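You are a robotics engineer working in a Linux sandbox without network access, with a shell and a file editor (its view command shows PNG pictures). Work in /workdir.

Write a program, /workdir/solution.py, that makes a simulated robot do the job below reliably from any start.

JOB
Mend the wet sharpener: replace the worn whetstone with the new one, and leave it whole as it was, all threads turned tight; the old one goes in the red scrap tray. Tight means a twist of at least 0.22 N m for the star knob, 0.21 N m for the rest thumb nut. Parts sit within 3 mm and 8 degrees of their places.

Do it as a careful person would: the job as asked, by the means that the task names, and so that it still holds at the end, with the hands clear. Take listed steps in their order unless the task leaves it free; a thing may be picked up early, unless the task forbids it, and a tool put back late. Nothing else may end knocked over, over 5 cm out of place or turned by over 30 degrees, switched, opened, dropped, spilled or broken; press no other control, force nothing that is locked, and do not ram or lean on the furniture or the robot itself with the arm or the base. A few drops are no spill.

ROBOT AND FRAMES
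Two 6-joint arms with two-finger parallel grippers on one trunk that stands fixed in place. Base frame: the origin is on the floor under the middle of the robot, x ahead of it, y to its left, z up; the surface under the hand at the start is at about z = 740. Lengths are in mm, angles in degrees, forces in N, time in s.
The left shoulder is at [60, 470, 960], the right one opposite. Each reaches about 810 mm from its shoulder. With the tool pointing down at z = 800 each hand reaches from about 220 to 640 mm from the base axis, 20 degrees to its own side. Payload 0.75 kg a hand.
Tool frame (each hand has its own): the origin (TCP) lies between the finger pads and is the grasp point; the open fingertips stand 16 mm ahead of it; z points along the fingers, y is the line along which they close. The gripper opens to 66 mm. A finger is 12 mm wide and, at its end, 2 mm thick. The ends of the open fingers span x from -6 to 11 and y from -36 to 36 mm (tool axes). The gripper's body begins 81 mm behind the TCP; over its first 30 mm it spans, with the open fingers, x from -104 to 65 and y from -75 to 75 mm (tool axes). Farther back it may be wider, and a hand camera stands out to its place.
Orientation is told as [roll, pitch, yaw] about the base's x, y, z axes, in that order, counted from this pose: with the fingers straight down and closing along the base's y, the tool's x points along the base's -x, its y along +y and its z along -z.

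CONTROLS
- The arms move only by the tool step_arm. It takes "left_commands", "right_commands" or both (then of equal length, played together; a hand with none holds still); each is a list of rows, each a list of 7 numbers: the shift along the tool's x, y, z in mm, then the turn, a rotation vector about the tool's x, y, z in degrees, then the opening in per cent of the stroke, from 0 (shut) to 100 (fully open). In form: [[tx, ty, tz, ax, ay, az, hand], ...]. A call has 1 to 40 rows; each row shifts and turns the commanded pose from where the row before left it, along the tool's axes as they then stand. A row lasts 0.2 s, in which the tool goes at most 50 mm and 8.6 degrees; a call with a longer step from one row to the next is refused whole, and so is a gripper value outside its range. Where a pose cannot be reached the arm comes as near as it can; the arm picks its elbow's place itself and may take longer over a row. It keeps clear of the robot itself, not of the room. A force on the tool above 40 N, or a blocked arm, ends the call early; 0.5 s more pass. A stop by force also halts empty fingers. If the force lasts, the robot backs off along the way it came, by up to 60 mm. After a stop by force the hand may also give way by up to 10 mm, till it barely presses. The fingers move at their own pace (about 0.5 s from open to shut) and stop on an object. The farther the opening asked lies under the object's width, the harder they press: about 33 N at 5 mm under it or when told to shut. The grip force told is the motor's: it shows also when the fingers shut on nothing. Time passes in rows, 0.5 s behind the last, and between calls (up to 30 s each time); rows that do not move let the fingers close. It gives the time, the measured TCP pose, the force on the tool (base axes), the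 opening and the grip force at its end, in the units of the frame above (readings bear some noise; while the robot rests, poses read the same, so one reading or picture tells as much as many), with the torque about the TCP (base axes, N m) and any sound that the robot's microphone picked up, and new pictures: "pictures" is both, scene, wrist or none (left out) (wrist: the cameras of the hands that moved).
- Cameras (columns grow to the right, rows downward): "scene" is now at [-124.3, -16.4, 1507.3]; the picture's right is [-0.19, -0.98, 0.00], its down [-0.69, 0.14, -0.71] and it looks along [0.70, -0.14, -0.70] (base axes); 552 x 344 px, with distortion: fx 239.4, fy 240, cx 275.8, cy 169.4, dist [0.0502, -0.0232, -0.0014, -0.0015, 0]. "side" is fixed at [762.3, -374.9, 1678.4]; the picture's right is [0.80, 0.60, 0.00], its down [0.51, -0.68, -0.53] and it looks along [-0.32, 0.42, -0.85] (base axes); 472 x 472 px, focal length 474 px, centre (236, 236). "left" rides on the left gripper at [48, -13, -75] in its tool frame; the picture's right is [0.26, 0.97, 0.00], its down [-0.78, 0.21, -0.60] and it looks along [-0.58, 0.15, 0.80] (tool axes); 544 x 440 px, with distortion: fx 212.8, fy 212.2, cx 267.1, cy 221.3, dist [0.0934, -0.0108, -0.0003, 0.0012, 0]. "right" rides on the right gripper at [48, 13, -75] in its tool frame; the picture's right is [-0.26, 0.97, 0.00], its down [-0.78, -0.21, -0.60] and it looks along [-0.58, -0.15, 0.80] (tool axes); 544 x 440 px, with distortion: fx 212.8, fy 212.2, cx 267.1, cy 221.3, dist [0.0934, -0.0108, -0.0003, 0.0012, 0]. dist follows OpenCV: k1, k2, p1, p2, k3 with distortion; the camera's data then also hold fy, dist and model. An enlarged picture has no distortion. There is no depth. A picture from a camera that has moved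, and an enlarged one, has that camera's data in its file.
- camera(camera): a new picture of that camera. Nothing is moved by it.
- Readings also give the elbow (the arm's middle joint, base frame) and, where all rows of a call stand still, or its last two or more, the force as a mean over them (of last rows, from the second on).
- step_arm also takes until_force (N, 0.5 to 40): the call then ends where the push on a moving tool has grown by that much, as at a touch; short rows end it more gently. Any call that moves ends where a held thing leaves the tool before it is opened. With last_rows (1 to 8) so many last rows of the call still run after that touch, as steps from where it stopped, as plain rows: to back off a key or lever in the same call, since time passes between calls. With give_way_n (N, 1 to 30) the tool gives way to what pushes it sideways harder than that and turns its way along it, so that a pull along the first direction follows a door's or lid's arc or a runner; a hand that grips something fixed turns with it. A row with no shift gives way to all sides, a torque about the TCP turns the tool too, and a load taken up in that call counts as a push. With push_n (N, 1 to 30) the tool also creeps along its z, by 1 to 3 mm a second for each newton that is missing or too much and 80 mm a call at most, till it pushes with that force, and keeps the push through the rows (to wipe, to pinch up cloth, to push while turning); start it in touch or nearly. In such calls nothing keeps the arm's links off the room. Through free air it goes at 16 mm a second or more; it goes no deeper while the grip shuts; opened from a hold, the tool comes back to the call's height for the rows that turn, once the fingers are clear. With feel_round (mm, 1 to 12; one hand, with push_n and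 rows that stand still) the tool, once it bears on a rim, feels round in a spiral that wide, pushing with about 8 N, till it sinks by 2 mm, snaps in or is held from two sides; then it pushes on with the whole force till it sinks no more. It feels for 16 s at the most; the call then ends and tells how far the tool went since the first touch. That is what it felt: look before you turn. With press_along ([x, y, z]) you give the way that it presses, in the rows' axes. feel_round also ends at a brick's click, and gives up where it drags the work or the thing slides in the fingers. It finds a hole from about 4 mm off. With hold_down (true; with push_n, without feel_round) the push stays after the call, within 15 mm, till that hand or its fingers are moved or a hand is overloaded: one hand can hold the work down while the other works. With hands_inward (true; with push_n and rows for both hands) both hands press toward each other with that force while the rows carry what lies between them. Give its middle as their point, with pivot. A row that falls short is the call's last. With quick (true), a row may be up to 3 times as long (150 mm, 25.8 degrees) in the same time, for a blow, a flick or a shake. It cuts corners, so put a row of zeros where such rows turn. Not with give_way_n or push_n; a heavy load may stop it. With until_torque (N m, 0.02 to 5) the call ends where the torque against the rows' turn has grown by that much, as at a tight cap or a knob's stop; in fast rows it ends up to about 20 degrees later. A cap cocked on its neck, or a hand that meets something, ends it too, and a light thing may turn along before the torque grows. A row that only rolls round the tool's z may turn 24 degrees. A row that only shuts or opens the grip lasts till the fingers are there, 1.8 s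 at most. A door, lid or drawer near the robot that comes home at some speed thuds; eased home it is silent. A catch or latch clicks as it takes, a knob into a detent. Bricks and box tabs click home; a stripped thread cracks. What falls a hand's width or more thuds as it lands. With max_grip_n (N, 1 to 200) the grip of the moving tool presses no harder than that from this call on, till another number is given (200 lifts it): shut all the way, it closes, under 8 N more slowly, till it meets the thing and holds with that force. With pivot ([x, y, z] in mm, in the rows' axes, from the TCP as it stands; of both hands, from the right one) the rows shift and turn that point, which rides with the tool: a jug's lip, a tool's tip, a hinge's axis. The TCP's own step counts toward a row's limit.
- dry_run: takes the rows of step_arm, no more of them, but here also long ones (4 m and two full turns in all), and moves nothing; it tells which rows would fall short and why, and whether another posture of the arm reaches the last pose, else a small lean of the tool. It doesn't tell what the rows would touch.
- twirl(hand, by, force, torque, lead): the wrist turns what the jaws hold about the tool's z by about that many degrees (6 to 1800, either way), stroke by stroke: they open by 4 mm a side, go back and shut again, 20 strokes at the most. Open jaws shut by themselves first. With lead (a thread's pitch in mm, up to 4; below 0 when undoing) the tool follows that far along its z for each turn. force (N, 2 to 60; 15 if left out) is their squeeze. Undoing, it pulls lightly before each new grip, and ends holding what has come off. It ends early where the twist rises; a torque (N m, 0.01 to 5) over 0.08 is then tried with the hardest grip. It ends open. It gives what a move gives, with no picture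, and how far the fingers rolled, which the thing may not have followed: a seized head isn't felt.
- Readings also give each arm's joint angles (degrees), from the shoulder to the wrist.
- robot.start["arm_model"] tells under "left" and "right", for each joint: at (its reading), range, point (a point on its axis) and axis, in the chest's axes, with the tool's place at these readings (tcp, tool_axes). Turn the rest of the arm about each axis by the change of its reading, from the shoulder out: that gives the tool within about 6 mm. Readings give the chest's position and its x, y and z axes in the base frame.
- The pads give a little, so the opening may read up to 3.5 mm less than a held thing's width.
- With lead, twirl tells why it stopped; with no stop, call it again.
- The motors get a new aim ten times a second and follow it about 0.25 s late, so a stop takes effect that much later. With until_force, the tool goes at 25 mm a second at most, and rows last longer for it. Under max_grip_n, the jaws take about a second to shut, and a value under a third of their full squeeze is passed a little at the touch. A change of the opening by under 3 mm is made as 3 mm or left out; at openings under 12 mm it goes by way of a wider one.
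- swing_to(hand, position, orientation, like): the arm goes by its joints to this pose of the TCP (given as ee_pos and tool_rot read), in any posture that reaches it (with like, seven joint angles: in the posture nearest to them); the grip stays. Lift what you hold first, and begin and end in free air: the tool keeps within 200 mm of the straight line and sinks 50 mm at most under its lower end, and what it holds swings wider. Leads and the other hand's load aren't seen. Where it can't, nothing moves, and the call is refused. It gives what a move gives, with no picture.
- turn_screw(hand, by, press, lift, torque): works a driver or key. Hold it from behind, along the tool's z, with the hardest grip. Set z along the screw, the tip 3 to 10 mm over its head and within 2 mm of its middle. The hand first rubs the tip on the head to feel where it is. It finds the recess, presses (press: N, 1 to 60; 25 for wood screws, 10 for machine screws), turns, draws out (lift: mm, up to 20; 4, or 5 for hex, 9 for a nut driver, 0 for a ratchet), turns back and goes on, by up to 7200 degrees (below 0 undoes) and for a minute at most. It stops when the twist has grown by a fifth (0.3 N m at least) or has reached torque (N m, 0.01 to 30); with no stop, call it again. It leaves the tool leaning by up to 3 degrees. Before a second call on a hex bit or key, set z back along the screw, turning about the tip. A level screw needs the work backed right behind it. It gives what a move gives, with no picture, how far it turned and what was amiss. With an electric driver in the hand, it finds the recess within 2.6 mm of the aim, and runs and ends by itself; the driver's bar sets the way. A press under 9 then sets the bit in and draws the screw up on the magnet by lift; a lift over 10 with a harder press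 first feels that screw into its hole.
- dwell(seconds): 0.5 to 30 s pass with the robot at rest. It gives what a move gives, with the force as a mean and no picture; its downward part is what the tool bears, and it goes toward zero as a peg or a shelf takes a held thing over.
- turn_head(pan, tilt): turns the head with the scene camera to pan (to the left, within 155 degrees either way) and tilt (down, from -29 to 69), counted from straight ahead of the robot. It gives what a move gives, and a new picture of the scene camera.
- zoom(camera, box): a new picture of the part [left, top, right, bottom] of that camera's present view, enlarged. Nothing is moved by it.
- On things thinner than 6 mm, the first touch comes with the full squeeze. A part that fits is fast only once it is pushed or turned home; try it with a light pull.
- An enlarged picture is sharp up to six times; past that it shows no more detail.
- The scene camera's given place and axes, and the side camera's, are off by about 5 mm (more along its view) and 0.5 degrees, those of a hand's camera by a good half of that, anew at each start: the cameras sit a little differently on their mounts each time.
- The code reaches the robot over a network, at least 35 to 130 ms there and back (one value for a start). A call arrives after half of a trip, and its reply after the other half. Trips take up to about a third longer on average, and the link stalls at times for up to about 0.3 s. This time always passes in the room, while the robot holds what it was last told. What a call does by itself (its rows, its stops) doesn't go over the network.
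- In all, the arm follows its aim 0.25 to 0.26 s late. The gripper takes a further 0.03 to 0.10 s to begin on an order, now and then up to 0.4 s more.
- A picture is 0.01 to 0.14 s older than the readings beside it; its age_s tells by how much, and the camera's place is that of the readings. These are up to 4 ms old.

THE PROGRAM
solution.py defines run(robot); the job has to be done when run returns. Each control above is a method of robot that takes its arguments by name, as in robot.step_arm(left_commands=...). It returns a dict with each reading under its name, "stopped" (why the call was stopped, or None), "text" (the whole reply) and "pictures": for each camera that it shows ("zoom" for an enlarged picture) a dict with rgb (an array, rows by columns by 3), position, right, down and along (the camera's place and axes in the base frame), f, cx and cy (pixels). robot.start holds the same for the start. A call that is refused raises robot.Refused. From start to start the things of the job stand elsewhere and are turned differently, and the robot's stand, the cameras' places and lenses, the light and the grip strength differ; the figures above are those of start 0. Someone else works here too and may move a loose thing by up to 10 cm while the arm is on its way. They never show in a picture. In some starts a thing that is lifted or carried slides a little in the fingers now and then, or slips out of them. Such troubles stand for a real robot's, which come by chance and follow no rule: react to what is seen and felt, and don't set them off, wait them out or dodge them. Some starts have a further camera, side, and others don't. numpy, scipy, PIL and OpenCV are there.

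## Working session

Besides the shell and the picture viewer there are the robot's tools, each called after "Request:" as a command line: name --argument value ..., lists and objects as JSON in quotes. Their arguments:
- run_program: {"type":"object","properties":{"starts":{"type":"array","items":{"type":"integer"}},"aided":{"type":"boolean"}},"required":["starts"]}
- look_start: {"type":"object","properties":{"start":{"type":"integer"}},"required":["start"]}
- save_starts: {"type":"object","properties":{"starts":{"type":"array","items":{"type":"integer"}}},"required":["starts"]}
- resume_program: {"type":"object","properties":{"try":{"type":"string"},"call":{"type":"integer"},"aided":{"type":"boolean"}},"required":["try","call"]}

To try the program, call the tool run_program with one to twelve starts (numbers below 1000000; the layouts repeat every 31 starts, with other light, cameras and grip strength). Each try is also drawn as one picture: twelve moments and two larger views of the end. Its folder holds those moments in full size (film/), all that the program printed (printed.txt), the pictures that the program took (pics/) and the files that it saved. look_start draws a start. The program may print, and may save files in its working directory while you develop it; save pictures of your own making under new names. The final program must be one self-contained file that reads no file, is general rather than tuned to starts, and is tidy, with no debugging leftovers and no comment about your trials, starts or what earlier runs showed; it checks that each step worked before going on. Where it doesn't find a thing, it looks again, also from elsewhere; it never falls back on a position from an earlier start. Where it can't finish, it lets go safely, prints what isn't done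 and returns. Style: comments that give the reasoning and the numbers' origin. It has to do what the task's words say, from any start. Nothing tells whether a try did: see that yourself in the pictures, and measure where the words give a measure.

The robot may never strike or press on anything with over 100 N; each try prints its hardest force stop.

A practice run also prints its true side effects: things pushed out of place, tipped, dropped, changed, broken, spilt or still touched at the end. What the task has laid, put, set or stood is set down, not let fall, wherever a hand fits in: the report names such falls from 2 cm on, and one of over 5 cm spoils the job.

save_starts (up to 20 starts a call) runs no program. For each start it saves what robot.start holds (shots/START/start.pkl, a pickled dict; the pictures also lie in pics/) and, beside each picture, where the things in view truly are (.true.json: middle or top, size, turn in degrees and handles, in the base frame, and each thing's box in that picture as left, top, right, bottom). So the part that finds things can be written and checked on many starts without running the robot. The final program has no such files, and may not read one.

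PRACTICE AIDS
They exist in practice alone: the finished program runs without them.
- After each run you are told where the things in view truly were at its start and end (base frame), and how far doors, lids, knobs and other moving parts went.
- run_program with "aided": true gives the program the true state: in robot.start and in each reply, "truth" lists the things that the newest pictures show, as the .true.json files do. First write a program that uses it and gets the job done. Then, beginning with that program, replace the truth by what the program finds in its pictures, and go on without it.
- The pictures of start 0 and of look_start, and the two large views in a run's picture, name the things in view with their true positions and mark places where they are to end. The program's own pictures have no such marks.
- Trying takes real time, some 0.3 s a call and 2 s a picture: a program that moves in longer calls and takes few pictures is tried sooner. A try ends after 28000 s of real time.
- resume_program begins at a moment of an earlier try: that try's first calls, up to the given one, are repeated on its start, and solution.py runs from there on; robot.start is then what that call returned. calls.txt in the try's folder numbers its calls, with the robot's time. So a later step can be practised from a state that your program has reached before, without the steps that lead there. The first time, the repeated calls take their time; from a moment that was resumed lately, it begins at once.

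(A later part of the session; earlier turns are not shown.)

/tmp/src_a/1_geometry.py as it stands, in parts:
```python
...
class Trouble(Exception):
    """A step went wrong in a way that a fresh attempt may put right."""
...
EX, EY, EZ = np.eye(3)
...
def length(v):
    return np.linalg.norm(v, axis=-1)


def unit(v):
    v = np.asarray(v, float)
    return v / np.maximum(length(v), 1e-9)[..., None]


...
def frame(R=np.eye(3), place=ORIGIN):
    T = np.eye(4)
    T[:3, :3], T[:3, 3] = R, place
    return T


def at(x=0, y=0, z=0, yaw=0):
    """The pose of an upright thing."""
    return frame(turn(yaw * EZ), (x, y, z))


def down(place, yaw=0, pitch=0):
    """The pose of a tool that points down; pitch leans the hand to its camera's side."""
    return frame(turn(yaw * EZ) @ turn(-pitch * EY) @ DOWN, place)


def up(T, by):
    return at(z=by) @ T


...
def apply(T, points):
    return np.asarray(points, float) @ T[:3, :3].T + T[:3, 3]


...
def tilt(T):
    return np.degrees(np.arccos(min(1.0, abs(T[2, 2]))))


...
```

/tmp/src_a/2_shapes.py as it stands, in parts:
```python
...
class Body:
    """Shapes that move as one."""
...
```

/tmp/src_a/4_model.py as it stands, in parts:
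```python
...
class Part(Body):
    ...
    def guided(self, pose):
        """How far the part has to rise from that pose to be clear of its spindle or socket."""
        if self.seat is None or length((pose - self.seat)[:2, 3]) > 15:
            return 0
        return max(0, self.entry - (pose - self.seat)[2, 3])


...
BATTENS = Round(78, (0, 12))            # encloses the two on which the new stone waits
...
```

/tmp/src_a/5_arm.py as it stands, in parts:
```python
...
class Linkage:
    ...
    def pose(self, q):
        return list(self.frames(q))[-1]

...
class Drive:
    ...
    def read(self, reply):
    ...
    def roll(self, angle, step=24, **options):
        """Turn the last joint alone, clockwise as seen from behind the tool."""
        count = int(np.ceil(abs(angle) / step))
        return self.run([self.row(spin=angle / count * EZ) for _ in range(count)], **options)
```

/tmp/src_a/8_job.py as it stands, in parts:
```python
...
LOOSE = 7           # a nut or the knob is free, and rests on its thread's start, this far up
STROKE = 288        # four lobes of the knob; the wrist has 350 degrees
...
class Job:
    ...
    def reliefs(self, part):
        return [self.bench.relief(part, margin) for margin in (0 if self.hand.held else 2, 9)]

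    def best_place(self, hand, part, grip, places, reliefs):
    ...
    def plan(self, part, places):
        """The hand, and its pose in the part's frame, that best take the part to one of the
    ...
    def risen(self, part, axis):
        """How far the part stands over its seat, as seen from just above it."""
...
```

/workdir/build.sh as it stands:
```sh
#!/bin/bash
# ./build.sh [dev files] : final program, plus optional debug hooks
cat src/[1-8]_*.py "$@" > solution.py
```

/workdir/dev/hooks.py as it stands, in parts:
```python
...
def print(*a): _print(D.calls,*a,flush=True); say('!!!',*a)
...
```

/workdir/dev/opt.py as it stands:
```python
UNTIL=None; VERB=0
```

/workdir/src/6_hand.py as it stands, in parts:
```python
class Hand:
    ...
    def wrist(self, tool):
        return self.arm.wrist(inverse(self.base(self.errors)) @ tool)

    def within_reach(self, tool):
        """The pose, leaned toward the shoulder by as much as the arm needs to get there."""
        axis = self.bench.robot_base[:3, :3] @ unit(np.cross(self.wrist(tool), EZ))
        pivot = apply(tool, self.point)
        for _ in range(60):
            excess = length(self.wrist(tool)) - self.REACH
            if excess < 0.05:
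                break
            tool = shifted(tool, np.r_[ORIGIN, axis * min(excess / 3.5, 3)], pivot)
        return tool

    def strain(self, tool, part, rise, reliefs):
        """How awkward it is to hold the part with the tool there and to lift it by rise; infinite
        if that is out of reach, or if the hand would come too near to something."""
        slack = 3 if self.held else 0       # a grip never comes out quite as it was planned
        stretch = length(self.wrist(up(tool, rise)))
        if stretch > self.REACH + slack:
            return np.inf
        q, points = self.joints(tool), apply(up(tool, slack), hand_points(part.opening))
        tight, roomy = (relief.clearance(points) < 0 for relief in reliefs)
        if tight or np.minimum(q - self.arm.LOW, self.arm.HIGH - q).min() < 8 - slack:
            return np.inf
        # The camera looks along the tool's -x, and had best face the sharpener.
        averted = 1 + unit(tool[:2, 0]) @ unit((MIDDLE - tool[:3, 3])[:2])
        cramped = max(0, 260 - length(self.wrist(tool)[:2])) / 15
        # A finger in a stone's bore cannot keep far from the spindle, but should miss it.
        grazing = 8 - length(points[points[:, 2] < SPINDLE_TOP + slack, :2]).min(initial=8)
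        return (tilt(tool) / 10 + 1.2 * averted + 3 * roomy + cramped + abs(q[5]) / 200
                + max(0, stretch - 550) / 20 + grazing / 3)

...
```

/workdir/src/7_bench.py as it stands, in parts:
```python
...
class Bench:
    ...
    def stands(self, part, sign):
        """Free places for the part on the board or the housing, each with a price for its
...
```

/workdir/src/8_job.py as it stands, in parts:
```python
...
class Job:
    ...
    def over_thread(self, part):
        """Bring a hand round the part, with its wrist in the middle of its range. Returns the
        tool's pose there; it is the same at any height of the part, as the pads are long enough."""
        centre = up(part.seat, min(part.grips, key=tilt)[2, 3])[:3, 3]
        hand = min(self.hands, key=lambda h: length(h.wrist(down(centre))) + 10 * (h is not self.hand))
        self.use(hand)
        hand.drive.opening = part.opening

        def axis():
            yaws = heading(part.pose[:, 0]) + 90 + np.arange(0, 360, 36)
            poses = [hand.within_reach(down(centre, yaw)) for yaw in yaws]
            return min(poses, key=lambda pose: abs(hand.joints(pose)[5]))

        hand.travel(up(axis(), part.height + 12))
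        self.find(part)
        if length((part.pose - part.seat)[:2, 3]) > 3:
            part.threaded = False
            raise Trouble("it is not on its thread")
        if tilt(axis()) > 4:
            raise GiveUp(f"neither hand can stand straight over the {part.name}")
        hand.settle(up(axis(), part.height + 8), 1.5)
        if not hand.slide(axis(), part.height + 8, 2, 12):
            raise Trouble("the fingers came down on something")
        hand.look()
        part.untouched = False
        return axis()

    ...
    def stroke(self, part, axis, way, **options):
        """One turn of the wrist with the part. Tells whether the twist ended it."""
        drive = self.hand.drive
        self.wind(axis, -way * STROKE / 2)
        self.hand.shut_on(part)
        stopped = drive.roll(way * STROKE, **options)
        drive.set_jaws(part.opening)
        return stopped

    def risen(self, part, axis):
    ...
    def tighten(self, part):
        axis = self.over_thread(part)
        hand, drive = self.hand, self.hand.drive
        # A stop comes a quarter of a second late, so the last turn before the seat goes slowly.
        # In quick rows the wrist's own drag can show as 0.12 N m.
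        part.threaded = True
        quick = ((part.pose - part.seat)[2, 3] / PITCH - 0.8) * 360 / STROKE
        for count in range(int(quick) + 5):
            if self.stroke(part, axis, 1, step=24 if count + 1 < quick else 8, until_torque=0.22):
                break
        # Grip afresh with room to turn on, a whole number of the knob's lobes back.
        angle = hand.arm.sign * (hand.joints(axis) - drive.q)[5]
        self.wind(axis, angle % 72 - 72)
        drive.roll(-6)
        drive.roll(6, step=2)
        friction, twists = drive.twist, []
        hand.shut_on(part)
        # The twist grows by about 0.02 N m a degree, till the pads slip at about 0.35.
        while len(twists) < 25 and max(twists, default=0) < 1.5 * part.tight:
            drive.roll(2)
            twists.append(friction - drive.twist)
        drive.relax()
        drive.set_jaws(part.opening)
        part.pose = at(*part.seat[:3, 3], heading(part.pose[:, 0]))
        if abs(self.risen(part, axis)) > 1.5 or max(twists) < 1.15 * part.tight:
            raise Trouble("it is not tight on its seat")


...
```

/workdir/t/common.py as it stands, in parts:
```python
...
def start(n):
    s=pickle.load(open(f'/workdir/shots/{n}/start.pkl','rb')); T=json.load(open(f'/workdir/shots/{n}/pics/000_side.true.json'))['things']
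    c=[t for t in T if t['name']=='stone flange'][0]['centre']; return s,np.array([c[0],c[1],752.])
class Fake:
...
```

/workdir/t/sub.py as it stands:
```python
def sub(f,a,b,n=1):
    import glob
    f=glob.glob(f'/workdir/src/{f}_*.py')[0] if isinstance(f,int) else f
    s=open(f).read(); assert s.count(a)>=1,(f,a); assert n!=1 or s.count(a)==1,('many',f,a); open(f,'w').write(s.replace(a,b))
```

```bash
cd /workdir && export OMP_NUM_THREADS=1; python - <<'EOF'
exec(open('t/sub.py').read())
sub(6,'''        """The pose, leaned toward the shoulder by as much as the arm needs to get there."""
        axis = self.bench.robot_base[:3, :3] @ unit(np.cross(self.wrist(tool), EZ))
        pivot = apply(tool, self.point)
        for _ in range(60):
            excess = length(self.wrist(tool)) - self.REACH
            if excess < 0.05:
''','''        """The pose, leaned toward the shoulder by as much as the arm needs to get there. Each
        degree gives 3.5 mm. Threads bear about 3 degrees, so from 2 on the arm stretches too."""
        axis = self.bench.robot_base[:3, :3] @ unit(np.cross(self.wrist(tool), EZ))
        pivot = apply(tool, self.point)
        reach = self.REACH + np.clip(0.7 * (length(self.wrist(tool)) - self.REACH - 7), 0, 7)
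        for _ in range(60):
            excess = length(self.wrist(tool)) - reach
            if excess < 0.05:
''')
sub(6,'''        if stretch > self.REACH + slack:
            return np.inf
        q, points''','''        if stretch > self.REACH + 12 + slack:       # up to there, a lean makes up for it
            return np.inf
        tool = self.within_reach(tool) if stretch > self.REACH else tool
        q, points''')
sub(6,'''                + max(0, stretch - 550) / 20 + grazing / 3)''','''                + max(0, stretch - 550) / 20 + max(0, stretch - self.REACH) + grazing / 3)''')
sub(8,'''        hand = min(self.hands, key=lambda h: length(h.wrist(down(centre))) + 10 * (h is not self.hand))
''','''        # The hand at work keeps on, unless it would be much stretched and the other one less so.
        hand = min(self.hands,
                   key=lambda h: max(575, length(h.wrist(down(centre)))) + 2 * (h is not self.hand))
''')
sub(8,"if tilt(axis()) > 4:","if tilt(axis()) > 6:")
sub(8,'''        stopped = drive.roll(way * STROKE, **options)
''','''        stopped = drive.roll(way * STROKE, **options)
        if abs(drive.gap - part.width) > 5:
            raise Trouble("it has slipped out of the fingers")
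''')
sub(8,"if abs(self.risen(part, axis)) > 1.5 or","if self.risen(part, axis) > 2.5 or")
EOF
cat > t/sweep.py <<'EOF'
# the whole chain of plans for each layout, with the sharpener seen up to 10 mm off
exec(open('/workdir/t/common.py').read())
rng=np.random.default_rng(0); s0,_=start(0)
def chain(o):
    job=Job(Fake(s0)); job.hand=job.hands[1]; b=job.bench; b.robot_base=frame(place=-o); b.new.pose=at(85,275,12); b.tray.pose=at(70,-275); b.fixtures.append(Body([BATTENS],at(85,275))); out=[]
    def carry(part,places):
        c=job.plan(part,places)
        if c is None: out.append(f'({part.name}: relay)'); return False
        h,g=c; job.hand=h; g=g@at(*rng.normal(0,.7,3)); h.held=part; pr,place=job.best_place(h,part,g,places(h),job.reliefs(part)); h.held=None
        if place is None: out.append(f'{part.name}: NOPLACE'); return False
        s=max(length(h.wrist(up(part.pose@g,part.guided(part.pose)+6))),length(h.wrist(up(place@g,part.guided(place)+6))))
        if s>594 or pr>8: out.append(f"{part.name} {h.drive.side[0]} s{s:.0f} ${pr:.0f}")
        part.pose=at(*rng.normal(0,1,2))@place; part.untouched=False; return True
    def both(p,pl):
        if not carry(p,pl) and not (carry(p,job.stands(p)) and carry(p,pl)): out.append('FAIL '+p.name)
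    for p in b.in_the_way:
        if p.tight: p.pose=up(p.seat,LOOSE)
        both(p,job.stands(p))
    both(b.worn,lambda h:[(0,up(b.tray.pose,4)@s) for s in b.worn.spins])
    for p in [b.new,*b.in_the_way[::-1]]:
        both(p,lambda h:[(0,up(p.seat,LOOSE if p.tight else 0)@s) for s in p.spins]); p.pose=p.seat
    return out
for xy in eval(sys.argv[1]):
    for d in eval(sys.argv[2]):
        print(xy,d,chain(np.array([*xy,752.])+d),flush=True)
EOF
(timeout 560 python t/sweep.py "[(465,-100),(465,-50),(465,-150),(415,0),(415,100)]" "[(9,-9,0),(9,9,0),(-9,0,0)]" > /tmp/s1.txt 2>&1 &); timeout 560 python t/sweep.py "[(415,50),(415,-150),(415,-100),(365,50),(365,-100),(365,-50)]" "[(9,-9,0),(9,9,0),(-9,0,0)]"; cat /tmp/s1.txt
```

```text
(415, 50) (9, -9, 0) []
Traceback (most recent call last):
  File "/workdir/t/sweep.py", line 25, in <module>
    print(xy,d,chain(np.array([*xy,752.])+d),flush=True)
               ~~~~~^^^^^^^^^^^^^^^^^^^^^^^^
  File "/workdir/t/sweep.py", line 18, in chain
    both(p,job.stands(p))
    ~~~~^^^^^^^^^^^^^^^^^
  File "/workdir/t/sweep.py", line 15, in both
    if not carry(p,pl) and not (carry(p,job.stands(p)) and carry(p,pl)): out.append('FAIL '+p.name)
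           ~~~~~^^^^^^
  File "/workdir/t/sweep.py", line 9, in carry
    h,g=c; job.hand=h; g=g@at(*rng.normal(0,.7,3)); h.held=part; pr,place=job.best_place(h,part,g,places(h),job.reliefs(part)); h.held=None
                                                                          ~~~~~~~~~~~~~~^^^^^^^^^^^^^^^^^^^^^^^^^^^^^^^^^^^^^^
  File "<string>", line 1471, in best_place
  File "<string>", line 1019, in strain
  File "<string>", line 1003, in within_reach
  File "<string>", line 990, in point
TypeError: 'NoneType' object is not subscriptableTraceback (most recent call last):
  File "/workdir/t/sweep.py", line 25, in <module>
    print(xy,d,chain(np.array([*xy,752.])+d),flush=True)
               ~~~~~^^^^^^^^^^^^^^^^^^^^^^^^
  File "/workdir/t/sweep.py", line 18, in chain
    both(p,job.stands(p))
    ~~~~^^^^^^^^^^^^^^^^^
  File "/workdir/t/sweep.py", line 15, in both
    if not carry(p,pl) and not (carry(p,job.stands(p)) and carry(p,pl)): out.append('FAIL '+p.name)
           ~~~~~^^^^^^
  File "/workdir/t/sweep.py", line 9, in carry
    h,g=c; job.hand=h; g=g@at(*rng.normal(0,.7,3)); h.held=part; pr,place=job.best_place(h,part,g,places(h),job.reliefs(part)); h.held=None
                                                                          ~~~~~~~~~~~~~~^^^^^^^^^^^^^^^^^^^^^^^^^^^^^^^^^^^^^^
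  File "<string>", line 1471, in best_place
  File "<string>", line 1019, in strain
  File "<string>", line 1003, in within_reach
  File "<string>", line 990, in point
TypeError: 'NoneType' object is not subscriptable
```

```bash
cd /workdir && export OMP_NUM_THREADS=1; sed -i 's/h.held=part; pr/h.held=part; h.inhand=inverse(g); pr/' t/sweep.py t/plan.py; (timeout 560 python t/sweep.py "[(465,-100),(465,-50),(465,-150),(415,0),(415,100)]" "[(9,-9,0),(9,9,0),(-9,0,0)]" > /tmp/s1.txt 2>&1 &); timeout 560 python t/sweep.py "[(415,50),(415,-150),(415,-100),(365,50),(365,-100),(365,-50)]" "[(9,-9,0),(9,9,0),(-9,0,0)]"; cat /tmp/s1.txt
```

```text
(415, 50) (9, -9, 0) []
(415, 50) (9, 9, 0) []
(415, 50) (-9, 0, 0) []
(415, -150) (9, -9, 0) ['right thumb nut r s416 $12', '(new stone: relay)']
(415, -150) (9, 9, 0) ['right thumb nut r s425 $10', 'new stone l s599 $13']
(415, -150) (-9, 0, 0) ['right thumb nut r s408 $10', 'new stone l s597 $11']
(415, -100) (9, -9, 0) ['right thumb nut r s443 $11']
(415, -100) (9, 9, 0) ['right thumb nut r s455 $11']
(415, -100) (-9, 0, 0) ['right thumb nut r s436 $10']
(365, 50) (9, -9, 0) []
(365, 50) (9, 9, 0) []
(365, 50) (-9, 0, 0) []
(365, -100) (9, -9, 0) ['right thumb nut r s409 $11']
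(365, -100) (9, 9, 0) []
(365, -100) (-9, 0, 0) []
(365, -50) (9, -9, 0) []
(365, -50) (9, 9, 0) []
(365, -50) (-9, 0, 0) []
(465, -100) (9, -9, 0) ['right thumb nut r s482 $10', 'new stone l s599 $13']
(465, -100) (9, 9, 0) []
(465, -100) (-9, 0, 0) ['right thumb nut r s473 $11']
(465, -50) (9, -9, 0) []
(465, -50) (9, 9, 0) []
(465, -50) (-9, 0, 0) []
(465, -150) (9, -9, 0) ['right thumb nut r s454 $10', '(new stone: relay)']
(465, -150) (9, 9, 0) ['right thumb nut r s464 $11', '(new stone: relay)']
(465, -150) (-9, 0, 0) ['right thumb nut r s445 $11', '(new stone: relay)']
(415, 0) (9, -9, 0) []
(415, 0) (9, 9, 0) []
(415, 0) (-9, 0, 0) []
(415, 100) (9, -9, 0) []
(415, 100) (9, 9, 0) []
(415, 100) (-9, 0, 0) []
```

```bash
cd /workdir && export OMP_NUM_THREADS=1; python t/replay2.py "[[]]" | tail -13; ./build.sh dev/hooks.py dev/opt.py && python -c "import ast;ast.parse(open('solution.py').read())"
```

```text
[]
   13 1 22 mean [ 0.62  0.02 -0.54] sd [0.53 0.31 0.47] max [1.4 0.6 1.5]
   13 0 11 mean [ 0.48 -0.1  -0.61] sd [0.24 0.25 0.37] max [0.8 0.4 1.1]
   14 1 22 mean [-0.11  0.06 -0.63] sd [0.39 0.28 0.64] max [0.9 0.5 1.9]
   14 0 57 mean [ 0.03 -0.08 -0.26] sd [0.27 0.4  0.57] max [0.7 1.1 1.4]
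   15 1 28 mean [-0.21 -1.09  0.65] sd [0.34 1.84 0.88] max [1.  4.5 2.2]
   15 0 11 mean [0.02 0.04 0.72] sd [0.23 0.66 0.59] max [0.3 1.2 1.5]
   16 1 25 mean [-0.37 -0.64  0.41] sd [0.51 0.39 0.69] max [1.6 1.4 1.8]
   16 0 47 mean [ 0.24 -0.25 -0.71] sd [0.19 0.15 0.47] max [0.5 0.5 1.6]
   17 1 21 mean [-0.02  0.23 -0.21] sd [0.36 0.46 0.54] max [0.8 1.4 1.1]
   17 0 30 mean [ 0.1   0.21 -0.37] sd [0.16 0.19 0.41] max [0.4 0.5 1.4]
   18 1 23 mean [-0.12 -0.12 -0.36] sd [0.52 0.38 0.85] max [0.9 0.9 2.2]
   18 0 10 mean [-0.12 -0.09 -0.5 ] sd [0.62 0.47 0.41] max [1.  0.8 1.1]
```

Request:
run_program --starts '[53,54,55,56,57,58,59,60,61,62,63,64]' --aided true

```text
start 53: the program ran to its end; ended at 1371 s after 836 calls; force stops 0; side effects: none; picture: runs/031_start53/film.png
truly, at the start (base frame, mm): new whetstone middle [500.0, 325.0, 774.0], turned -90.0 degrees; stone flange middle [415.0, 50.0, 864.0], turned -90.0 degrees; tool rest middle [368.0, 50.0, 874.0], turned -90.0 degrees; drip feeder middle [507.0, 50.0, 891.0], turned -90.0 degrees; star knob middle [415.0, 50.0, 881.0], turned -90.0 degrees; rest thumb nut middle [368.0, 145.0, 881.0], turned -90.0 degrees; rest thumb nut middle [368.0, -45.0, 881.0], turned -90.0 degrees; worn whetstone middle [415.0, 50.0, 847.0], turned -90.0 degrees; red scrap tray top [485.0, -225.0, 756.0], turned 90.0 degrees; wet sharpener middle [440.0, 50.0, 820.0], turned -90.0 degrees; sharpener board middle [445.0, 50.0, 752.0], turned -90.0 degrees; red scrap tray middle [485.0, -225.0, 763.0], turned -90.0 degrees
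truly, at the end (base frame, mm): new whetstone middle [415.0, 50.0, 847.0], turned -32.0 degrees; stone flange middle [415.0, 50.0, 864.0], turned -87.0 degrees; tool rest middle [369.0, 49.0, 874.0], turned -90.0 degrees; drip feeder middle [508.0, 50.0, 891.0], turned -90.0 degrees; star knob middle [415.0, 50.0, 881.0], turned -36.0 degrees; rest thumb nut middle [368.0, 145.0, 881.0], turned -48.0 degrees; rest thumb nut middle [368.0, -45.0, 881.0], turned -145.0 degrees; worn whetstone middle [490.0, -225.0, 766.0], turned -30.0 degrees; red scrap tray top [485.0, -225.0, 756.0], turned 90.0 degrees; green boot sock middle [475.0, 708.0, 743.0], its own corners (two of the hem, then the upper outer ends) [[303.0, 753.0, 746.0], [476.0, 622.0, 741.0], [663.0, 716.0, 742.0], [624.0, 786.0, 745.0]], the middle of its top edge [462.0, 720.0, 742.0], 100% lying open
836 END t 1371.0 wall 2324 cpu 65

start 54: the program ran to its end; ended at 1405 s after 877 calls; force stops 0; side effects: none; picture: runs/031_start54/film.png
truly, at the start (base frame, mm): new whetstone middle [550.0, 175.0, 774.0], turned -90.0 degrees; stone flange middle [465.0, -100.0, 864.0], turned -90.0 degrees; tool rest middle [418.0, -100.0, 874.0], turned -90.0 degrees; drip feeder middle [557.0, -100.0, 891.0], turned -90.0 degrees; star knob middle [465.0, -100.0, 881.0], turned -90.0 degrees; rest thumb nut middle [418.0, -5.0, 881.0], turned -90.0 degrees; rest thumb nut middle [418.0, -195.0, 881.0], turned -90.0 degrees; worn whetstone middle [465.0, -100.0, 847.0], turned -90.0 degrees; red scrap tray top [535.0, -375.0, 756.0], turned 90.0 degrees; wet sharpener middle [490.0, -100.0, 820.0], turned -90.0 degrees; sharpener board middle [495.0, -100.0, 752.0], turned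 -90.0 degrees
truly, at the end (base frame, mm): new whetstone middle [465.0, -100.0, 847.0], turned -46.0 degrees; stone flange middle [465.0, -101.0, 864.0], turned -90.0 degrees; tool rest middle [418.0, -100.0, 874.0], turned -91.0 degrees; drip feeder middle [557.0, -100.0, 891.0], turned -90.0 degrees; star knob middle [465.0, -100.0, 881.0], turned -34.0 degrees; rest thumb nut middle [418.0, -5.0, 881.0], turned 152.0 degrees; rest thumb nut middle [418.0, -195.0, 881.0], turned -50.0 degrees; worn whetstone middle [536.0, -375.0, 766.0], turned -29.0 degrees; red scrap tray top [535.0, -375.0, 756.0], turned 90.0 degrees; green boot sock middle [525.0, 558.0, 743.0], its own corners (two of the hem, then the upper outer ends) [[353.0, 603.0, 746.0], [526.0, 472.0, 741.0], [713.0, 566.0, 742.0], [674.0, 636.0, 745.0]], the middle of its top edge [512.0, 570.0, 742.0], 100% lying open; red scrap tray middle [535.0, -375.0, 763.0], turned -90.0 degrees; green boot sock middle [525.0, 686.0, 743.0], its own corners (two of the hem, then the upper outer ends) [[353.0, 731.0, 746.0], [526.0, 600.0, 741.0], [713.0, 694.0, 742.0], [674.0, 764.0, 745.0]], the middle of its top edge [512.0, 698.0, 742.0], 100% lying open
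729 Trying to fit and tighten the left thumb nut: stopped in row 6 (right hand): the held thing left the tool; the commanded pose is now the measured one.
877 END t 1404.7 wall 2396 cpu 79

start 55: the program ran to its end; ended at 1325 s after 800 calls; force stops 0; side effects: none; picture: runs/031_start55/film.png
truly, at the start (base frame, mm): new whetstone middle [450.0, 225.0, 774.0], turned -90.0 degrees; stone flange middle [365.0, -50.0, 864.0], turned -90.0 degrees; tool rest middle [318.0, -50.0, 874.0], turned -90.0 degrees; drip feeder middle [457.0, -50.0, 891.0], turned -90.0 degrees; star knob middle [365.0, -50.0, 881.0], turned -90.0 degrees; rest thumb nut middle [318.0, 45.0, 881.0], turned -90.0 degrees; rest thumb nut middle [318.0, -145.0, 881.0], turned -90.0 degrees; worn whetstone middle [365.0, -50.0, 847.0], turned -90.0 degrees; red scrap tray top [435.0, -325.0, 756.0], turned 90.0 degrees; wet sharpener middle [390.0, -50.0, 820.0], turned -90.0 degrees; sharpener board middle [395.0, -50.0, 752.0], turned -90.0 degrees; red scrap tray middle [435.0, -325.0, 763.0], turned -90.0 degrees
truly, at the end (base frame, mm): new whetstone middle [366.0, -51.0, 847.0], turned -31.0 degrees; stone flange middle [365.0, -50.0, 864.0], turned -91.0 degrees; tool rest middle [318.0, -50.0, 874.0], turned -90.0 degrees; drip feeder middle [457.0, -51.0, 891.0], turned -90.0 degrees; star knob middle [365.0, -50.0, 881.0], turned -36.0 degrees; rest thumb nut middle [318.0, 45.0, 881.0], turned -43.0 degrees; rest thumb nut middle [318.0, -145.0, 881.0], turned -106.0 degrees; worn whetstone middle [439.0, -326.0, 766.0], turned -29.0 degrees; red scrap tray top [435.0, -325.0, 756.0], turned 90.0 degrees; green boot sock middle [425.0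, 608.0, 743.0], its own corners (two of the hem, then the upper outer ends) [[253.0, 653.0, 746.0], [426.0, 522.0, 741.0], [613.0, 616.0, 742.0], [574.0, 686.0, 745.0]], the middle of its top edge [412.0, 620.0, 742.0], 100% lying open; red scrap tray middle [435.0, -325.0, 763.0], turned -90.0 degrees; green boot sock middle [425.0, 736.0, 743.0], its own corners (two of the hem, then the upper outer ends) [[253.0, 781.0, 746.0], [426.0, 650.0, 741.0], [613.0, 744.0, 742.0], [574.0, 814.0, 745.0]], the middle of its top edge [412.0, 748.0, 742.0], 100% lying open
800 END t 1324.8 wall 2224 cpu 62

start 56: the program ran to its end; ended at 1378 s after 847 calls; force stops 0; side effects: none; picture: runs/031_start56/film.png
truly, at the start (base frame, mm): new whetstone middle [500.0, 375.0, 774.0], turned -90.0 degrees; stone flange middle [415.0, 100.0, 864.0], turned -90.0 degrees; tool rest middle [368.0, 100.0, 874.0], turned -90.0 degrees; drip feeder middle [507.0, 100.0, 891.0], turned -90.0 degrees; star knob middle [415.0, 100.0, 881.0], turned -90.0 degrees; rest thumb nut middle [368.0, 195.0, 881.0], turned -90.0 degrees; rest thumb nut middle [368.0, 5.0, 881.0], turned -90.0 degrees; worn whetstone middle [415.0, 100.0, 847.0], turned -90.0 degrees; red scrap tray top [485.0, -175.0, 756.0], turned 90.0 degrees; red scrap tray middle [485.0, -175.0, 763.0], turned -90.0 degrees; wet sharpener middle [440.0, 100.0, 820.0], turned -90.0 degrees; sharpener board middle [445.0, 100.0, 752.0], turned -90.0 degrees
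truly, at the end (base frame, mm): new whetstone middle [415.0, 100.0, 847.0], turned -32.0 degrees; stone flange middle [415.0, 100.0, 864.0], turned -89.0 degrees; tool rest middle [367.0, 100.0, 874.0], turned -90.0 degrees; drip feeder middle [508.0, 99.0, 891.0], turned -90.0 degrees; star knob middle [415.0, 100.0, 881.0], turned -49.0 degrees; rest thumb nut middle [368.0, 195.0, 881.0], turned -45.0 degrees; rest thumb nut middle [368.0, 5.0, 881.0], turned 17.0 degrees; worn whetstone middle [485.0, -177.0, 766.0], turned -29.0 degrees; red scrap tray top [485.0, -175.0, 756.0], turned 90.0 degrees; green boot sock middle [475.0, 758.0, 743.0], its own corners (two of the hem, then the upper outer ends) [[303.0, 803.0, 746.0], [476.0, 672.0, 741.0], [663.0, 766.0, 742.0], [624.0, 836.0, 745.0]], the middle of its top edge [462.0, 770.0, 742.0], 100% lying open
847 END t 1377.5 wall 2313 cpu 62

start 57: the program ran to its end; ended at 1454 s after 869 calls; force stops 0; side effects: none; picture: runs/031_start57/film.png
truly, at the start (base frame, mm): new whetstone middle [550.0, 225.0, 774.0], turned -90.0 degrees; stone flange middle [465.0, -50.0, 864.0], turned -90.0 degrees; tool rest middle [418.0, -50.0, 874.0], turned -90.0 degrees; drip feeder middle [557.0, -50.0, 891.0], turned -90.0 degrees; star knob middle [465.0, -50.0, 881.0], turned -90.0 degrees; rest thumb nut middle [418.0, 45.0, 881.0], turned -90.0 degrees; rest thumb nut middle [418.0, -145.0, 881.0], turned -90.0 degrees; worn whetstone middle [465.0, -50.0, 847.0], turned -90.0 degrees; red scrap tray top [535.0, -325.0, 756.0], turned 90.0 degrees; wet sharpener middle [490.0, -50.0, 820.0], turned -90.0 degrees; sharpener board middle [495.0, -50.0, 752.0], turned -90.0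 degrees
truly, at the end (base frame, mm): new whetstone middle [465.0, -50.0, 847.0], turned -45.0 degrees; stone flange middle [465.0, -50.0, 864.0], turned -90.0 degrees; tool rest middle [419.0, -49.0, 874.0], turned -90.0 degrees; drip feeder middle [558.0, -49.0, 891.0], turned -90.0 degrees; star knob middle [465.0, -50.0, 881.0], turned -53.0 degrees; rest thumb nut middle [418.0, 45.0, 881.0], turned -43.0 degrees; rest thumb nut middle [418.0, -145.0, 881.0], turned -51.0 degrees; worn whetstone middle [538.0, -327.0, 766.0], turned -29.0 degrees; red scrap tray top [535.0, -325.0, 756.0], turned 90.0 degrees; green boot sock middle [525.0, 608.0, 743.0], its own corners (two of the hem, then the upper outer ends) [[353.0, 653.0, 746.0], [526.0, 522.0, 741.0], [713.0, 616.0, 742.0], [674.0, 686.0, 745.0]], the middle of its top edge [512.0, 620.0, 742.0], 100% lying open; red scrap tray middle [535.0, -325.0, 763.0], turned -90.0 degrees
869 END t 1453.9 wall 2391 cpu 77

start 58: the program ran to its end; ended at 1390 s after 847 calls; force stops 0; side effects: none; picture: runs/031_start58/film.png
truly, at the start (base frame, mm): new whetstone middle [450.0, 175.0, 774.0], turned -90.0 degrees; stone flange middle [365.0, -100.0, 864.0], turned -90.0 degrees; tool rest middle [318.0, -100.0, 874.0], turned -90.0 degrees; drip feeder middle [457.0, -100.0, 891.0], turned -90.0 degrees; star knob middle [365.0, -100.0, 881.0], turned -90.0 degrees; rest thumb nut middle [318.0, -5.0, 881.0], turned -90.0 degrees; rest thumb nut middle [318.0, -195.0, 881.0], turned -90.0 degrees; worn whetstone middle [365.0, -100.0, 847.0], turned -90.0 degrees; red scrap tray top [435.0, -375.0, 756.0], turned 90.0 degrees; wet sharpener middle [390.0, -100.0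, 820.0], turned -90.0 degrees; sharpener board middle [395.0, -100.0, 752.0], turned -90.0 degrees; red scrap tray middle [435.0, -375.0, 763.0], turned -90.0 degrees
truly, at the end (base frame, mm): new whetstone middle [365.0, -100.0, 847.0], turned -31.0 degrees; stone flange middle [365.0, -100.0, 864.0], turned -91.0 degrees; tool rest middle [318.0, -99.0, 874.0], turned -90.0 degrees; drip feeder middle [457.0, -100.0, 891.0], turned -90.0 degrees; star knob middle [365.0, -100.0, 881.0], turned -38.0 degrees; rest thumb nut middle [318.0, -5.0, 881.0], turned -103.0 degrees; rest thumb nut middle [318.0, -195.0, 881.0], turned -51.0 degrees; worn whetstone middle [437.0, -376.0, 766.0], turned -29.0 degrees; red scrap tray top [435.0, -375.0, 756.0], turned 90.0 degrees; green boot sock middle [425.0, 558.0, 743.0], its own corners (two of the hem, then the upper outer ends) [[253.0, 603.0, 746.0], [426.0, 472.0, 741.0], [613.0, 566.0, 742.0], [574.0, 636.0, 745.0]], the middle of its top edge [412.0, 570.0, 742.0], 100% lying open; red scrap tray middle [435.0, -375.0, 763.0], turned -90.0 degrees; green boot sock middle [425.0, 686.0, 743.0], its own corners (two of the hem, then the upper outer ends) [[253.0, 731.0, 746.0], [426.0, 600.0, 741.0], [613.0, 694.0, 742.0], [574.0, 764.0, 745.0]], the middle of its top edge [412.0, 698.0, 742.0], 100% lying open
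847 END t 1389.7 wall 2379 cpu 60

start 59: the program ran to its end; ended at 1639 s after 1040 calls; force stops 1, the hardest at 45 N; side effects: none; picture: runs/031_start59/film.png
truly, at the start (base frame, mm): new whetstone middle [550.0, 175.0, 774.0], turned -90.0 degrees; stone flange middle [465.0, -100.0, 864.0], turned -90.0 degrees; tool rest middle [418.0, -100.0, 874.0], turned -90.0 degrees; drip feeder middle [557.0, -100.0, 891.0], turned -90.0 degrees; star knob middle [465.0, -100.0, 881.0], turned -90.0 degrees; rest thumb nut middle [418.0, -5.0, 881.0], turned -90.0 degrees; rest thumb nut middle [418.0, -195.0, 881.0], turned -90.0 degrees; worn whetstone middle [465.0, -100.0, 847.0], turned -90.0 degrees; red scrap tray top [535.0, -375.0, 756.0], turned 90.0 degrees; wet sharpener middle [490.0, -100.0, 820.0], turned -90.0 degrees; sharpener board middle [495.0, -100.0, 752.0], turned -90.0 degrees
truly, at the end (base frame, mm): new whetstone middle [464.0, -96.0, 847.0], turned -47.0 degrees; stone flange middle [464.0, -96.0, 864.0], turned -92.0 degrees; tool rest middle [417.0, -96.0, 874.0], turned -92.0 degrees; drip feeder middle [556.0, -99.0, 891.0], turned -92.0 degrees; star knob middle [464.0, -97.0, 881.0], turned -52.0 degrees; rest thumb nut middle [419.0, 0.0, 881.0], turned -77.0 degrees; rest thumb nut middle [415.0, -190.0, 881.0], turned -49.0 degrees; worn whetstone middle [537.0, -374.0, 766.0], turned -29.0 degrees; red scrap tray top [535.0, -375.0, 756.0], turned 90.0 degrees; green boot sock middle [525.0, 558.0, 743.0], its own corners (two of the hem, then the upper outer ends) [[353.0, 603.0, 746.0], [526.0, 472.0, 741.0], [713.0, 566.0, 742.0], [674.0, 636.0, 745.0]], the middle of its top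 edge [512.0, 570.0, 742.0], 100% lying open; red scrap tray middle [535.0, -375.0, 763.0], turned -90.0 degrees; green boot sock middle [525.0, 686.0, 743.0], its own corners (two of the hem, then the upper outer ends) [[353.0, 731.0, 746.0], [526.0, 600.0, 741.0], [713.0, 694.0, 742.0], [674.0, 764.0, 745.0]], the middle of its top edge [512.0, 698.0, 742.0], 100% lying open
827 Trying to fit and tighten the left thumb nut: it is not tight on its seat.
847 Trying to fit and tighten the left thumb nut: it does not come free.
1040 END t 1638.5 wall 2755 cpu 84

start 60: the program ran to its end; ended at 1417 s after 839 calls; force stops 0; side effects: none; picture: runs/031_start60/film.png
truly, at the start (base frame, mm): new whetstone middle [450.0, 325.0, 774.0], turned -90.0 degrees; stone flange middle [365.0, 50.0, 864.0], turned -90.0 degrees; tool rest middle [318.0, 50.0, 874.0], turned -90.0 degrees; drip feeder middle [457.0, 50.0, 891.0], turned -90.0 degrees; star knob middle [365.0, 50.0, 881.0], turned -90.0 degrees; rest thumb nut middle [318.0, 145.0, 881.0], turned -90.0 degrees; rest thumb nut middle [318.0, -45.0, 881.0], turned -90.0 degrees; worn whetstone middle [365.0, 50.0, 847.0], turned -90.0 degrees; red scrap tray top [435.0, -225.0, 756.0], turned 90.0 degrees; wet sharpener middle [390.0, 50.0, 820.0], turned -90.0 degrees; red scrap tray middle [435.0, -225.0, 763.0], turned -90.0 degrees; sharpener board middle [395.0, 50.0, 752.0], turned -90.0 degrees
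truly, at the end (base frame, mm): new whetstone middle [365.0, 50.0, 847.0], turned -32.0 degrees; stone flange middle [365.0, 50.0, 864.0], turned -88.0 degrees; tool rest middle [319.0, 50.0, 874.0], turned -90.0 degrees; drip feeder middle [458.0, 51.0, 891.0], turned -90.0 degrees; star knob middle [365.0, 50.0, 881.0], turned -52.0 degrees; rest thumb nut middle [318.0, 145.0, 881.0], turned -42.0 degrees; rest thumb nut middle [318.0, -45.0, 881.0], turned -119.0 degrees; worn whetstone middle [436.0, -227.0, 766.0], turned -44.0 degrees; red scrap tray top [435.0, -225.0, 756.0], turned 90.0 degrees; green boot sock middle [425.0, 708.0, 743.0], its own corners (two of the hem, then the upper outer ends) [[253.0, 753.0, 746.0], [426.0, 622.0, 741.0], [613.0, 716.0, 742.0], [574.0, 786.0, 745.0]], the middle of its top edge [412.0, 720.0, 742.0], 100% lying open
839 END t 1416.6 wall 2368 cpu 62

start 61: the program ran to its end; ended at 1393 s after 853 calls; force stops 0; side effects: none; picture: runs/031_start61/film.png
truly, at the start (base frame, mm): new whetstone middle [550.0, 125.0, 774.0], turned -90.0 degrees; stone flange middle [465.0, -150.0, 864.0], turned -90.0 degrees; tool rest middle [418.0, -150.0, 874.0], turned -90.0 degrees; drip feeder middle [557.0, -150.0, 891.0], turned -90.0 degrees; star knob middle [465.0, -150.0, 881.0], turned -90.0 degrees; rest thumb nut middle [418.0, -55.0, 881.0], turned -90.0 degrees; rest thumb nut middle [418.0, -245.0, 881.0], turned -90.0 degrees; worn whetstone middle [465.0, -150.0, 847.0], turned -90.0 degrees; red scrap tray top [535.0, -425.0, 756.0], turned 90.0 degrees; wet sharpener middle [490.0, -150.0, 820.0], turned -90.0 degrees; sharpener board middle [495.0, -150.0, 752.0],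 turned -90.0 degrees
truly, at the end (base frame, mm): new whetstone middle [465.0, -149.0, 847.0], turned -75.0 degrees; stone flange middle [465.0, -150.0, 864.0], turned -91.0 degrees; tool rest middle [418.0, -150.0, 874.0], turned -90.0 degrees; drip feeder middle [556.0, -150.0, 891.0], turned -90.0 degrees; star knob middle [465.0, -150.0, 881.0], turned -40.0 degrees; rest thumb nut middle [418.0, -55.0, 881.0], turned -46.0 degrees; rest thumb nut middle [418.0, -245.0, 881.0], turned -124.0 degrees; worn whetstone middle [536.0, -425.0, 766.0], turned -15.0 degrees; red scrap tray top [535.0, -425.0, 756.0], turned 90.0 degrees; green boot sock middle [525.0, 508.0, 743.0], its own corners (two of the hem, then the upper outer ends) [[353.0, 553.0, 746.0], [526.0, 422.0, 741.0], [713.0, 516.0, 742.0], [674.0, 586.0, 745.0]], the middle of its top edge [512.0, 520.0, 742.0], 100% lying open; red scrap tray middle [535.0, -425.0, 763.0], turned -90.0 degrees; green boot sock middle [525.0, 636.0, 743.0], its own corners (two of the hem, then the upper outer ends) [[353.0, 681.0, 746.0], [526.0, 550.0, 741.0], [713.0, 644.0, 742.0], [674.0, 714.0, 745.0]], the middle of its top edge [512.0, 648.0, 742.0], 100% lying open
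853 END t 1392.5 wall 2316 cpu 82

start 62: the program ran to its end; ended at 1387 s after 833 calls; force stops 0; side effects: none; picture: runs/031_start62/film.png
truly, at the start (base frame, mm): new whetstone middle [500.0, 325.0, 774.0], turned -90.0 degrees; stone flange middle [415.0, 50.0, 864.0], turned -90.0 degrees; tool rest middle [368.0, 50.0, 874.0], turned -90.0 degrees; drip feeder middle [507.0, 50.0, 891.0], turned -90.0 degrees; star knob middle [415.0, 50.0, 881.0], turned -90.0 degrees; rest thumb nut middle [368.0, 145.0, 881.0], turned -90.0 degrees; rest thumb nut middle [368.0, -45.0, 881.0], turned -90.0 degrees; worn whetstone middle [415.0, 50.0, 847.0], turned -90.0 degrees; red scrap tray top [485.0, -225.0, 756.0], turned 90.0 degrees; wet sharpener middle [440.0, 50.0, 820.0], turned -90.0 degrees; red scrap tray middle [485.0, -225.0, 763.0], turned -90.0 degrees; sharpener board middle [445.0, 50.0, 752.0], turned -90.0 degrees
truly, at the end (base frame, mm): new whetstone middle [415.0, 50.0, 847.0], turned -31.0 degrees; stone flange middle [415.0, 50.0, 864.0], turned -89.0 degrees; tool rest middle [368.0, 50.0, 874.0], turned -90.0 degrees; drip feeder middle [508.0, 49.0, 891.0], turned -90.0 degrees; star knob middle [415.0, 50.0, 881.0], turned -54.0 degrees; rest thumb nut middle [368.0, 145.0, 881.0], turned -120.0 degrees; rest thumb nut middle [368.0, -45.0, 881.0], turned -108.0 degrees; worn whetstone middle [487.0, -226.0, 766.0], turned -30.0 degrees; red scrap tray top [485.0, -225.0, 756.0], turned 90.0 degrees; green boot sock middle [475.0, 708.0, 743.0], its own corners (two of the hem, then the upper outer ends) [[303.0, 753.0, 746.0], [476.0, 622.0, 741.0], [663.0, 716.0, 742.0], [624.0, 786.0,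 745.0]], the middle of its top edge [462.0, 720.0, 742.0], 100% lying open
833 END t 1387.2 wall 2408 cpu 61

start 63: the program ran to its end; ended at 1374 s after 881 calls; force stops 0; side effects: none; picture: runs/031_start63/film.png
truly, at the start (base frame, mm): new whetstone middle [550.0, 175.0, 774.0], turned -90.0 degrees; stone flange middle [465.0, -100.0, 864.0], turned -90.0 degrees; tool rest middle [418.0, -100.0, 874.0], turned -90.0 degrees; drip feeder middle [557.0, -100.0, 891.0], turned -90.0 degrees; star knob middle [465.0, -100.0, 881.0], turned -90.0 degrees; rest thumb nut middle [418.0, -5.0, 881.0], turned -90.0 degrees; rest thumb nut middle [418.0, -195.0, 881.0], turned -90.0 degrees; worn whetstone middle [465.0, -100.0, 847.0], turned -90.0 degrees; red scrap tray top [535.0, -375.0, 756.0], turned 90.0 degrees; wet sharpener middle [490.0, -100.0, 820.0], turned -90.0 degrees; red scrap tray middle [535.0, -375.0, 763.0], turned -90.0 degrees; sharpener board middle [495.0, -100.0, 752.0], turned -90.0 degrees
truly, at the end (base frame, mm): new whetstone middle [465.0, -100.0, 847.0], turned -45.0 degrees; stone flange middle [465.0, -99.0, 864.0], turned -91.0 degrees; tool rest middle [419.0, -99.0, 874.0], turned -90.0 degrees; drip feeder middle [375.0, -440.0, 788.0], turned -179.0 degrees; star knob middle [465.0, -100.0, 881.0], turned -38.0 degrees; rest thumb nut middle [418.0, -5.0, 881.0], turned -108.0 degrees; rest thumb nut middle [418.0, -195.0, 881.0], turned -50.0 degrees; worn whetstone middle [536.0, -374.0, 766.0], turned -29.0 degrees; red scrap tray top [535.0, -375.0, 756.0], turned 90.0 degrees; green boot sock middle [525.0, 558.0, 743.0], its own corners (two of the hem, then the upper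 outer ends) [[353.0, 603.0, 746.0], [526.0, 472.0, 741.0], [713.0, 566.0, 742.0], [674.0, 637.0, 745.0]], the middle of its top edge [512.0, 570.0, 742.0], 100% lying open; red scrap tray middle [535.0, -375.0, 763.0], turned -90.0 degrees; green boot sock middle [525.0, 686.0, 743.0], its own corners (two of the hem, then the upper outer ends) [[353.0, 731.0, 746.0], [526.0, 600.0, 741.0], [713.0, 694.0, 742.0], [674.0, 765.0, 745.0]], the middle of its top edge [512.0, 698.0, 742.0], 100% lying open
49 Trying to take off the drip feeder: stopped in row 5 (right hand): the held thing left the tool; the commanded pose is now the measured one.
713 Trying to fit and tighten the left thumb nut: stopped in row 9 (right hand): the held thing left the tool; the commanded pose is now the measured one.
748 Trying to fit and tighten the left thumb nut: it does not sit in its place.
779 Trying to fit and tighten the left thumb nut: it does not sit in its place.
816 Trying to fit and tighten the left thumb nut: it does not sit in its place.
848 Trying to fit and tighten the left thumb nut: it does not sit in its place.
880 Trying to fit and tighten the left thumb nut: it does not sit in its place.
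880 Giving up: no attempt worked. Not done: fit and tighten the left thumb nut; fit the drip feeder.
881 END t 1373.9 wall 2327 cpu 76

start 64: the program ran to its end; ended at 749 s after 419 calls; force stops 1, the hardest at 40 N; side effects: none; picture: runs/031_start64/film.png
truly, at the start (base frame, mm): new whetstone middle [500.0, 275.0, 774.0], turned -90.0 degrees; stone flange middle [415.0, 0.0, 864.0], turned -90.0 degrees; tool rest middle [368.0, 0.0, 874.0], turned -90.0 degrees; drip feeder middle [507.0, 0.0, 891.0], turned -90.0 degrees; star knob middle [415.0, 0.0, 881.0], turned -90.0 degrees; rest thumb nut middle [368.0, 95.0, 881.0], turned -90.0 degrees; rest thumb nut middle [368.0, -95.0, 881.0], turned -90.0 degrees; worn whetstone middle [415.0, 0.0, 847.0], turned -90.0 degrees; red scrap tray top [485.0, -275.0, 756.0], turned 90.0 degrees; wet sharpener middle [440.0, 0.0, 820.0], turned -90.0 degrees; sharpener board middle [445.0, 0.0, 752.0], turned -90.0 degrees; red scrap tray middle [485.0, -275.0, 763.0], turned -90.0 degrees
truly, at the end (base frame, mm): new whetstone middle [500.0, 275.0, 774.0], turned -90.0 degrees; stone flange middle [321.0, -185.0, 759.0], turned -90.0 degrees; tool rest middle [375.0, 274.0, 761.0], turned -90.0 degrees; drip feeder middle [323.0, -337.0, 788.0], turned -180.0 degrees; star knob middle [514.0, -80.0, 837.0], turned 0.0 degrees; rest thumb nut middle [326.0, 270.0, 760.0], turned -27.0 degrees; rest thumb nut middle [324.0, -273.0, 760.0], turned -18.0 degrees; worn whetstone middle [410.0, -9.0, 851.0], turned -64.0 degrees; red scrap tray top [485.0, -275.0, 756.0], turned 90.0 degrees; green boot sock middle [475.0, 658.0, 743.0], its own corners (two of the hem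, then the upper outer ends) [[303.0, 703.0, 746.0], [476.0, 572.0, 741.0], [663.0, 666.0, 742.0], [624.0, 736.0, 745.0]], the middle of its top edge [462.0, 670.0, 742.0], 100% lying open; green boot sock middle [475.0, 786.0, 743.0], its own corners (two of the hem, then the upper outer ends) [[303.0, 831.0, 746.0], [476.0, 700.0, 741.0], [663.0, 794.0, 742.0], [624.0, 864.0, 745.0]], the middle of its top edge [462.0, 798.0, 742.0], 100% lying open
45 Trying to take off the drip feeder: stopped in row 3 (right hand): the force on the tool passed its limit at 40 N (the readings are from after the stop); the commanded pose is now the measured one.
413 Trying to put the worn stone in the scrap tray: stopped in row 8 (right hand): the held thing left the tool; the commanded pose is now the measured one.
418 Giving up: neither hand can bring the worn stone to its place. Not done: put the worn stone in the scrap tray; fit the new stone; fit the stone flange; fit and tighten the star knob; fit the tool rest; fit and tighten the right thumb nut; fit and tighten the left thumb nut; fit the drip feeder.
419 END t 748.5 wall 1293 cpu 54
```

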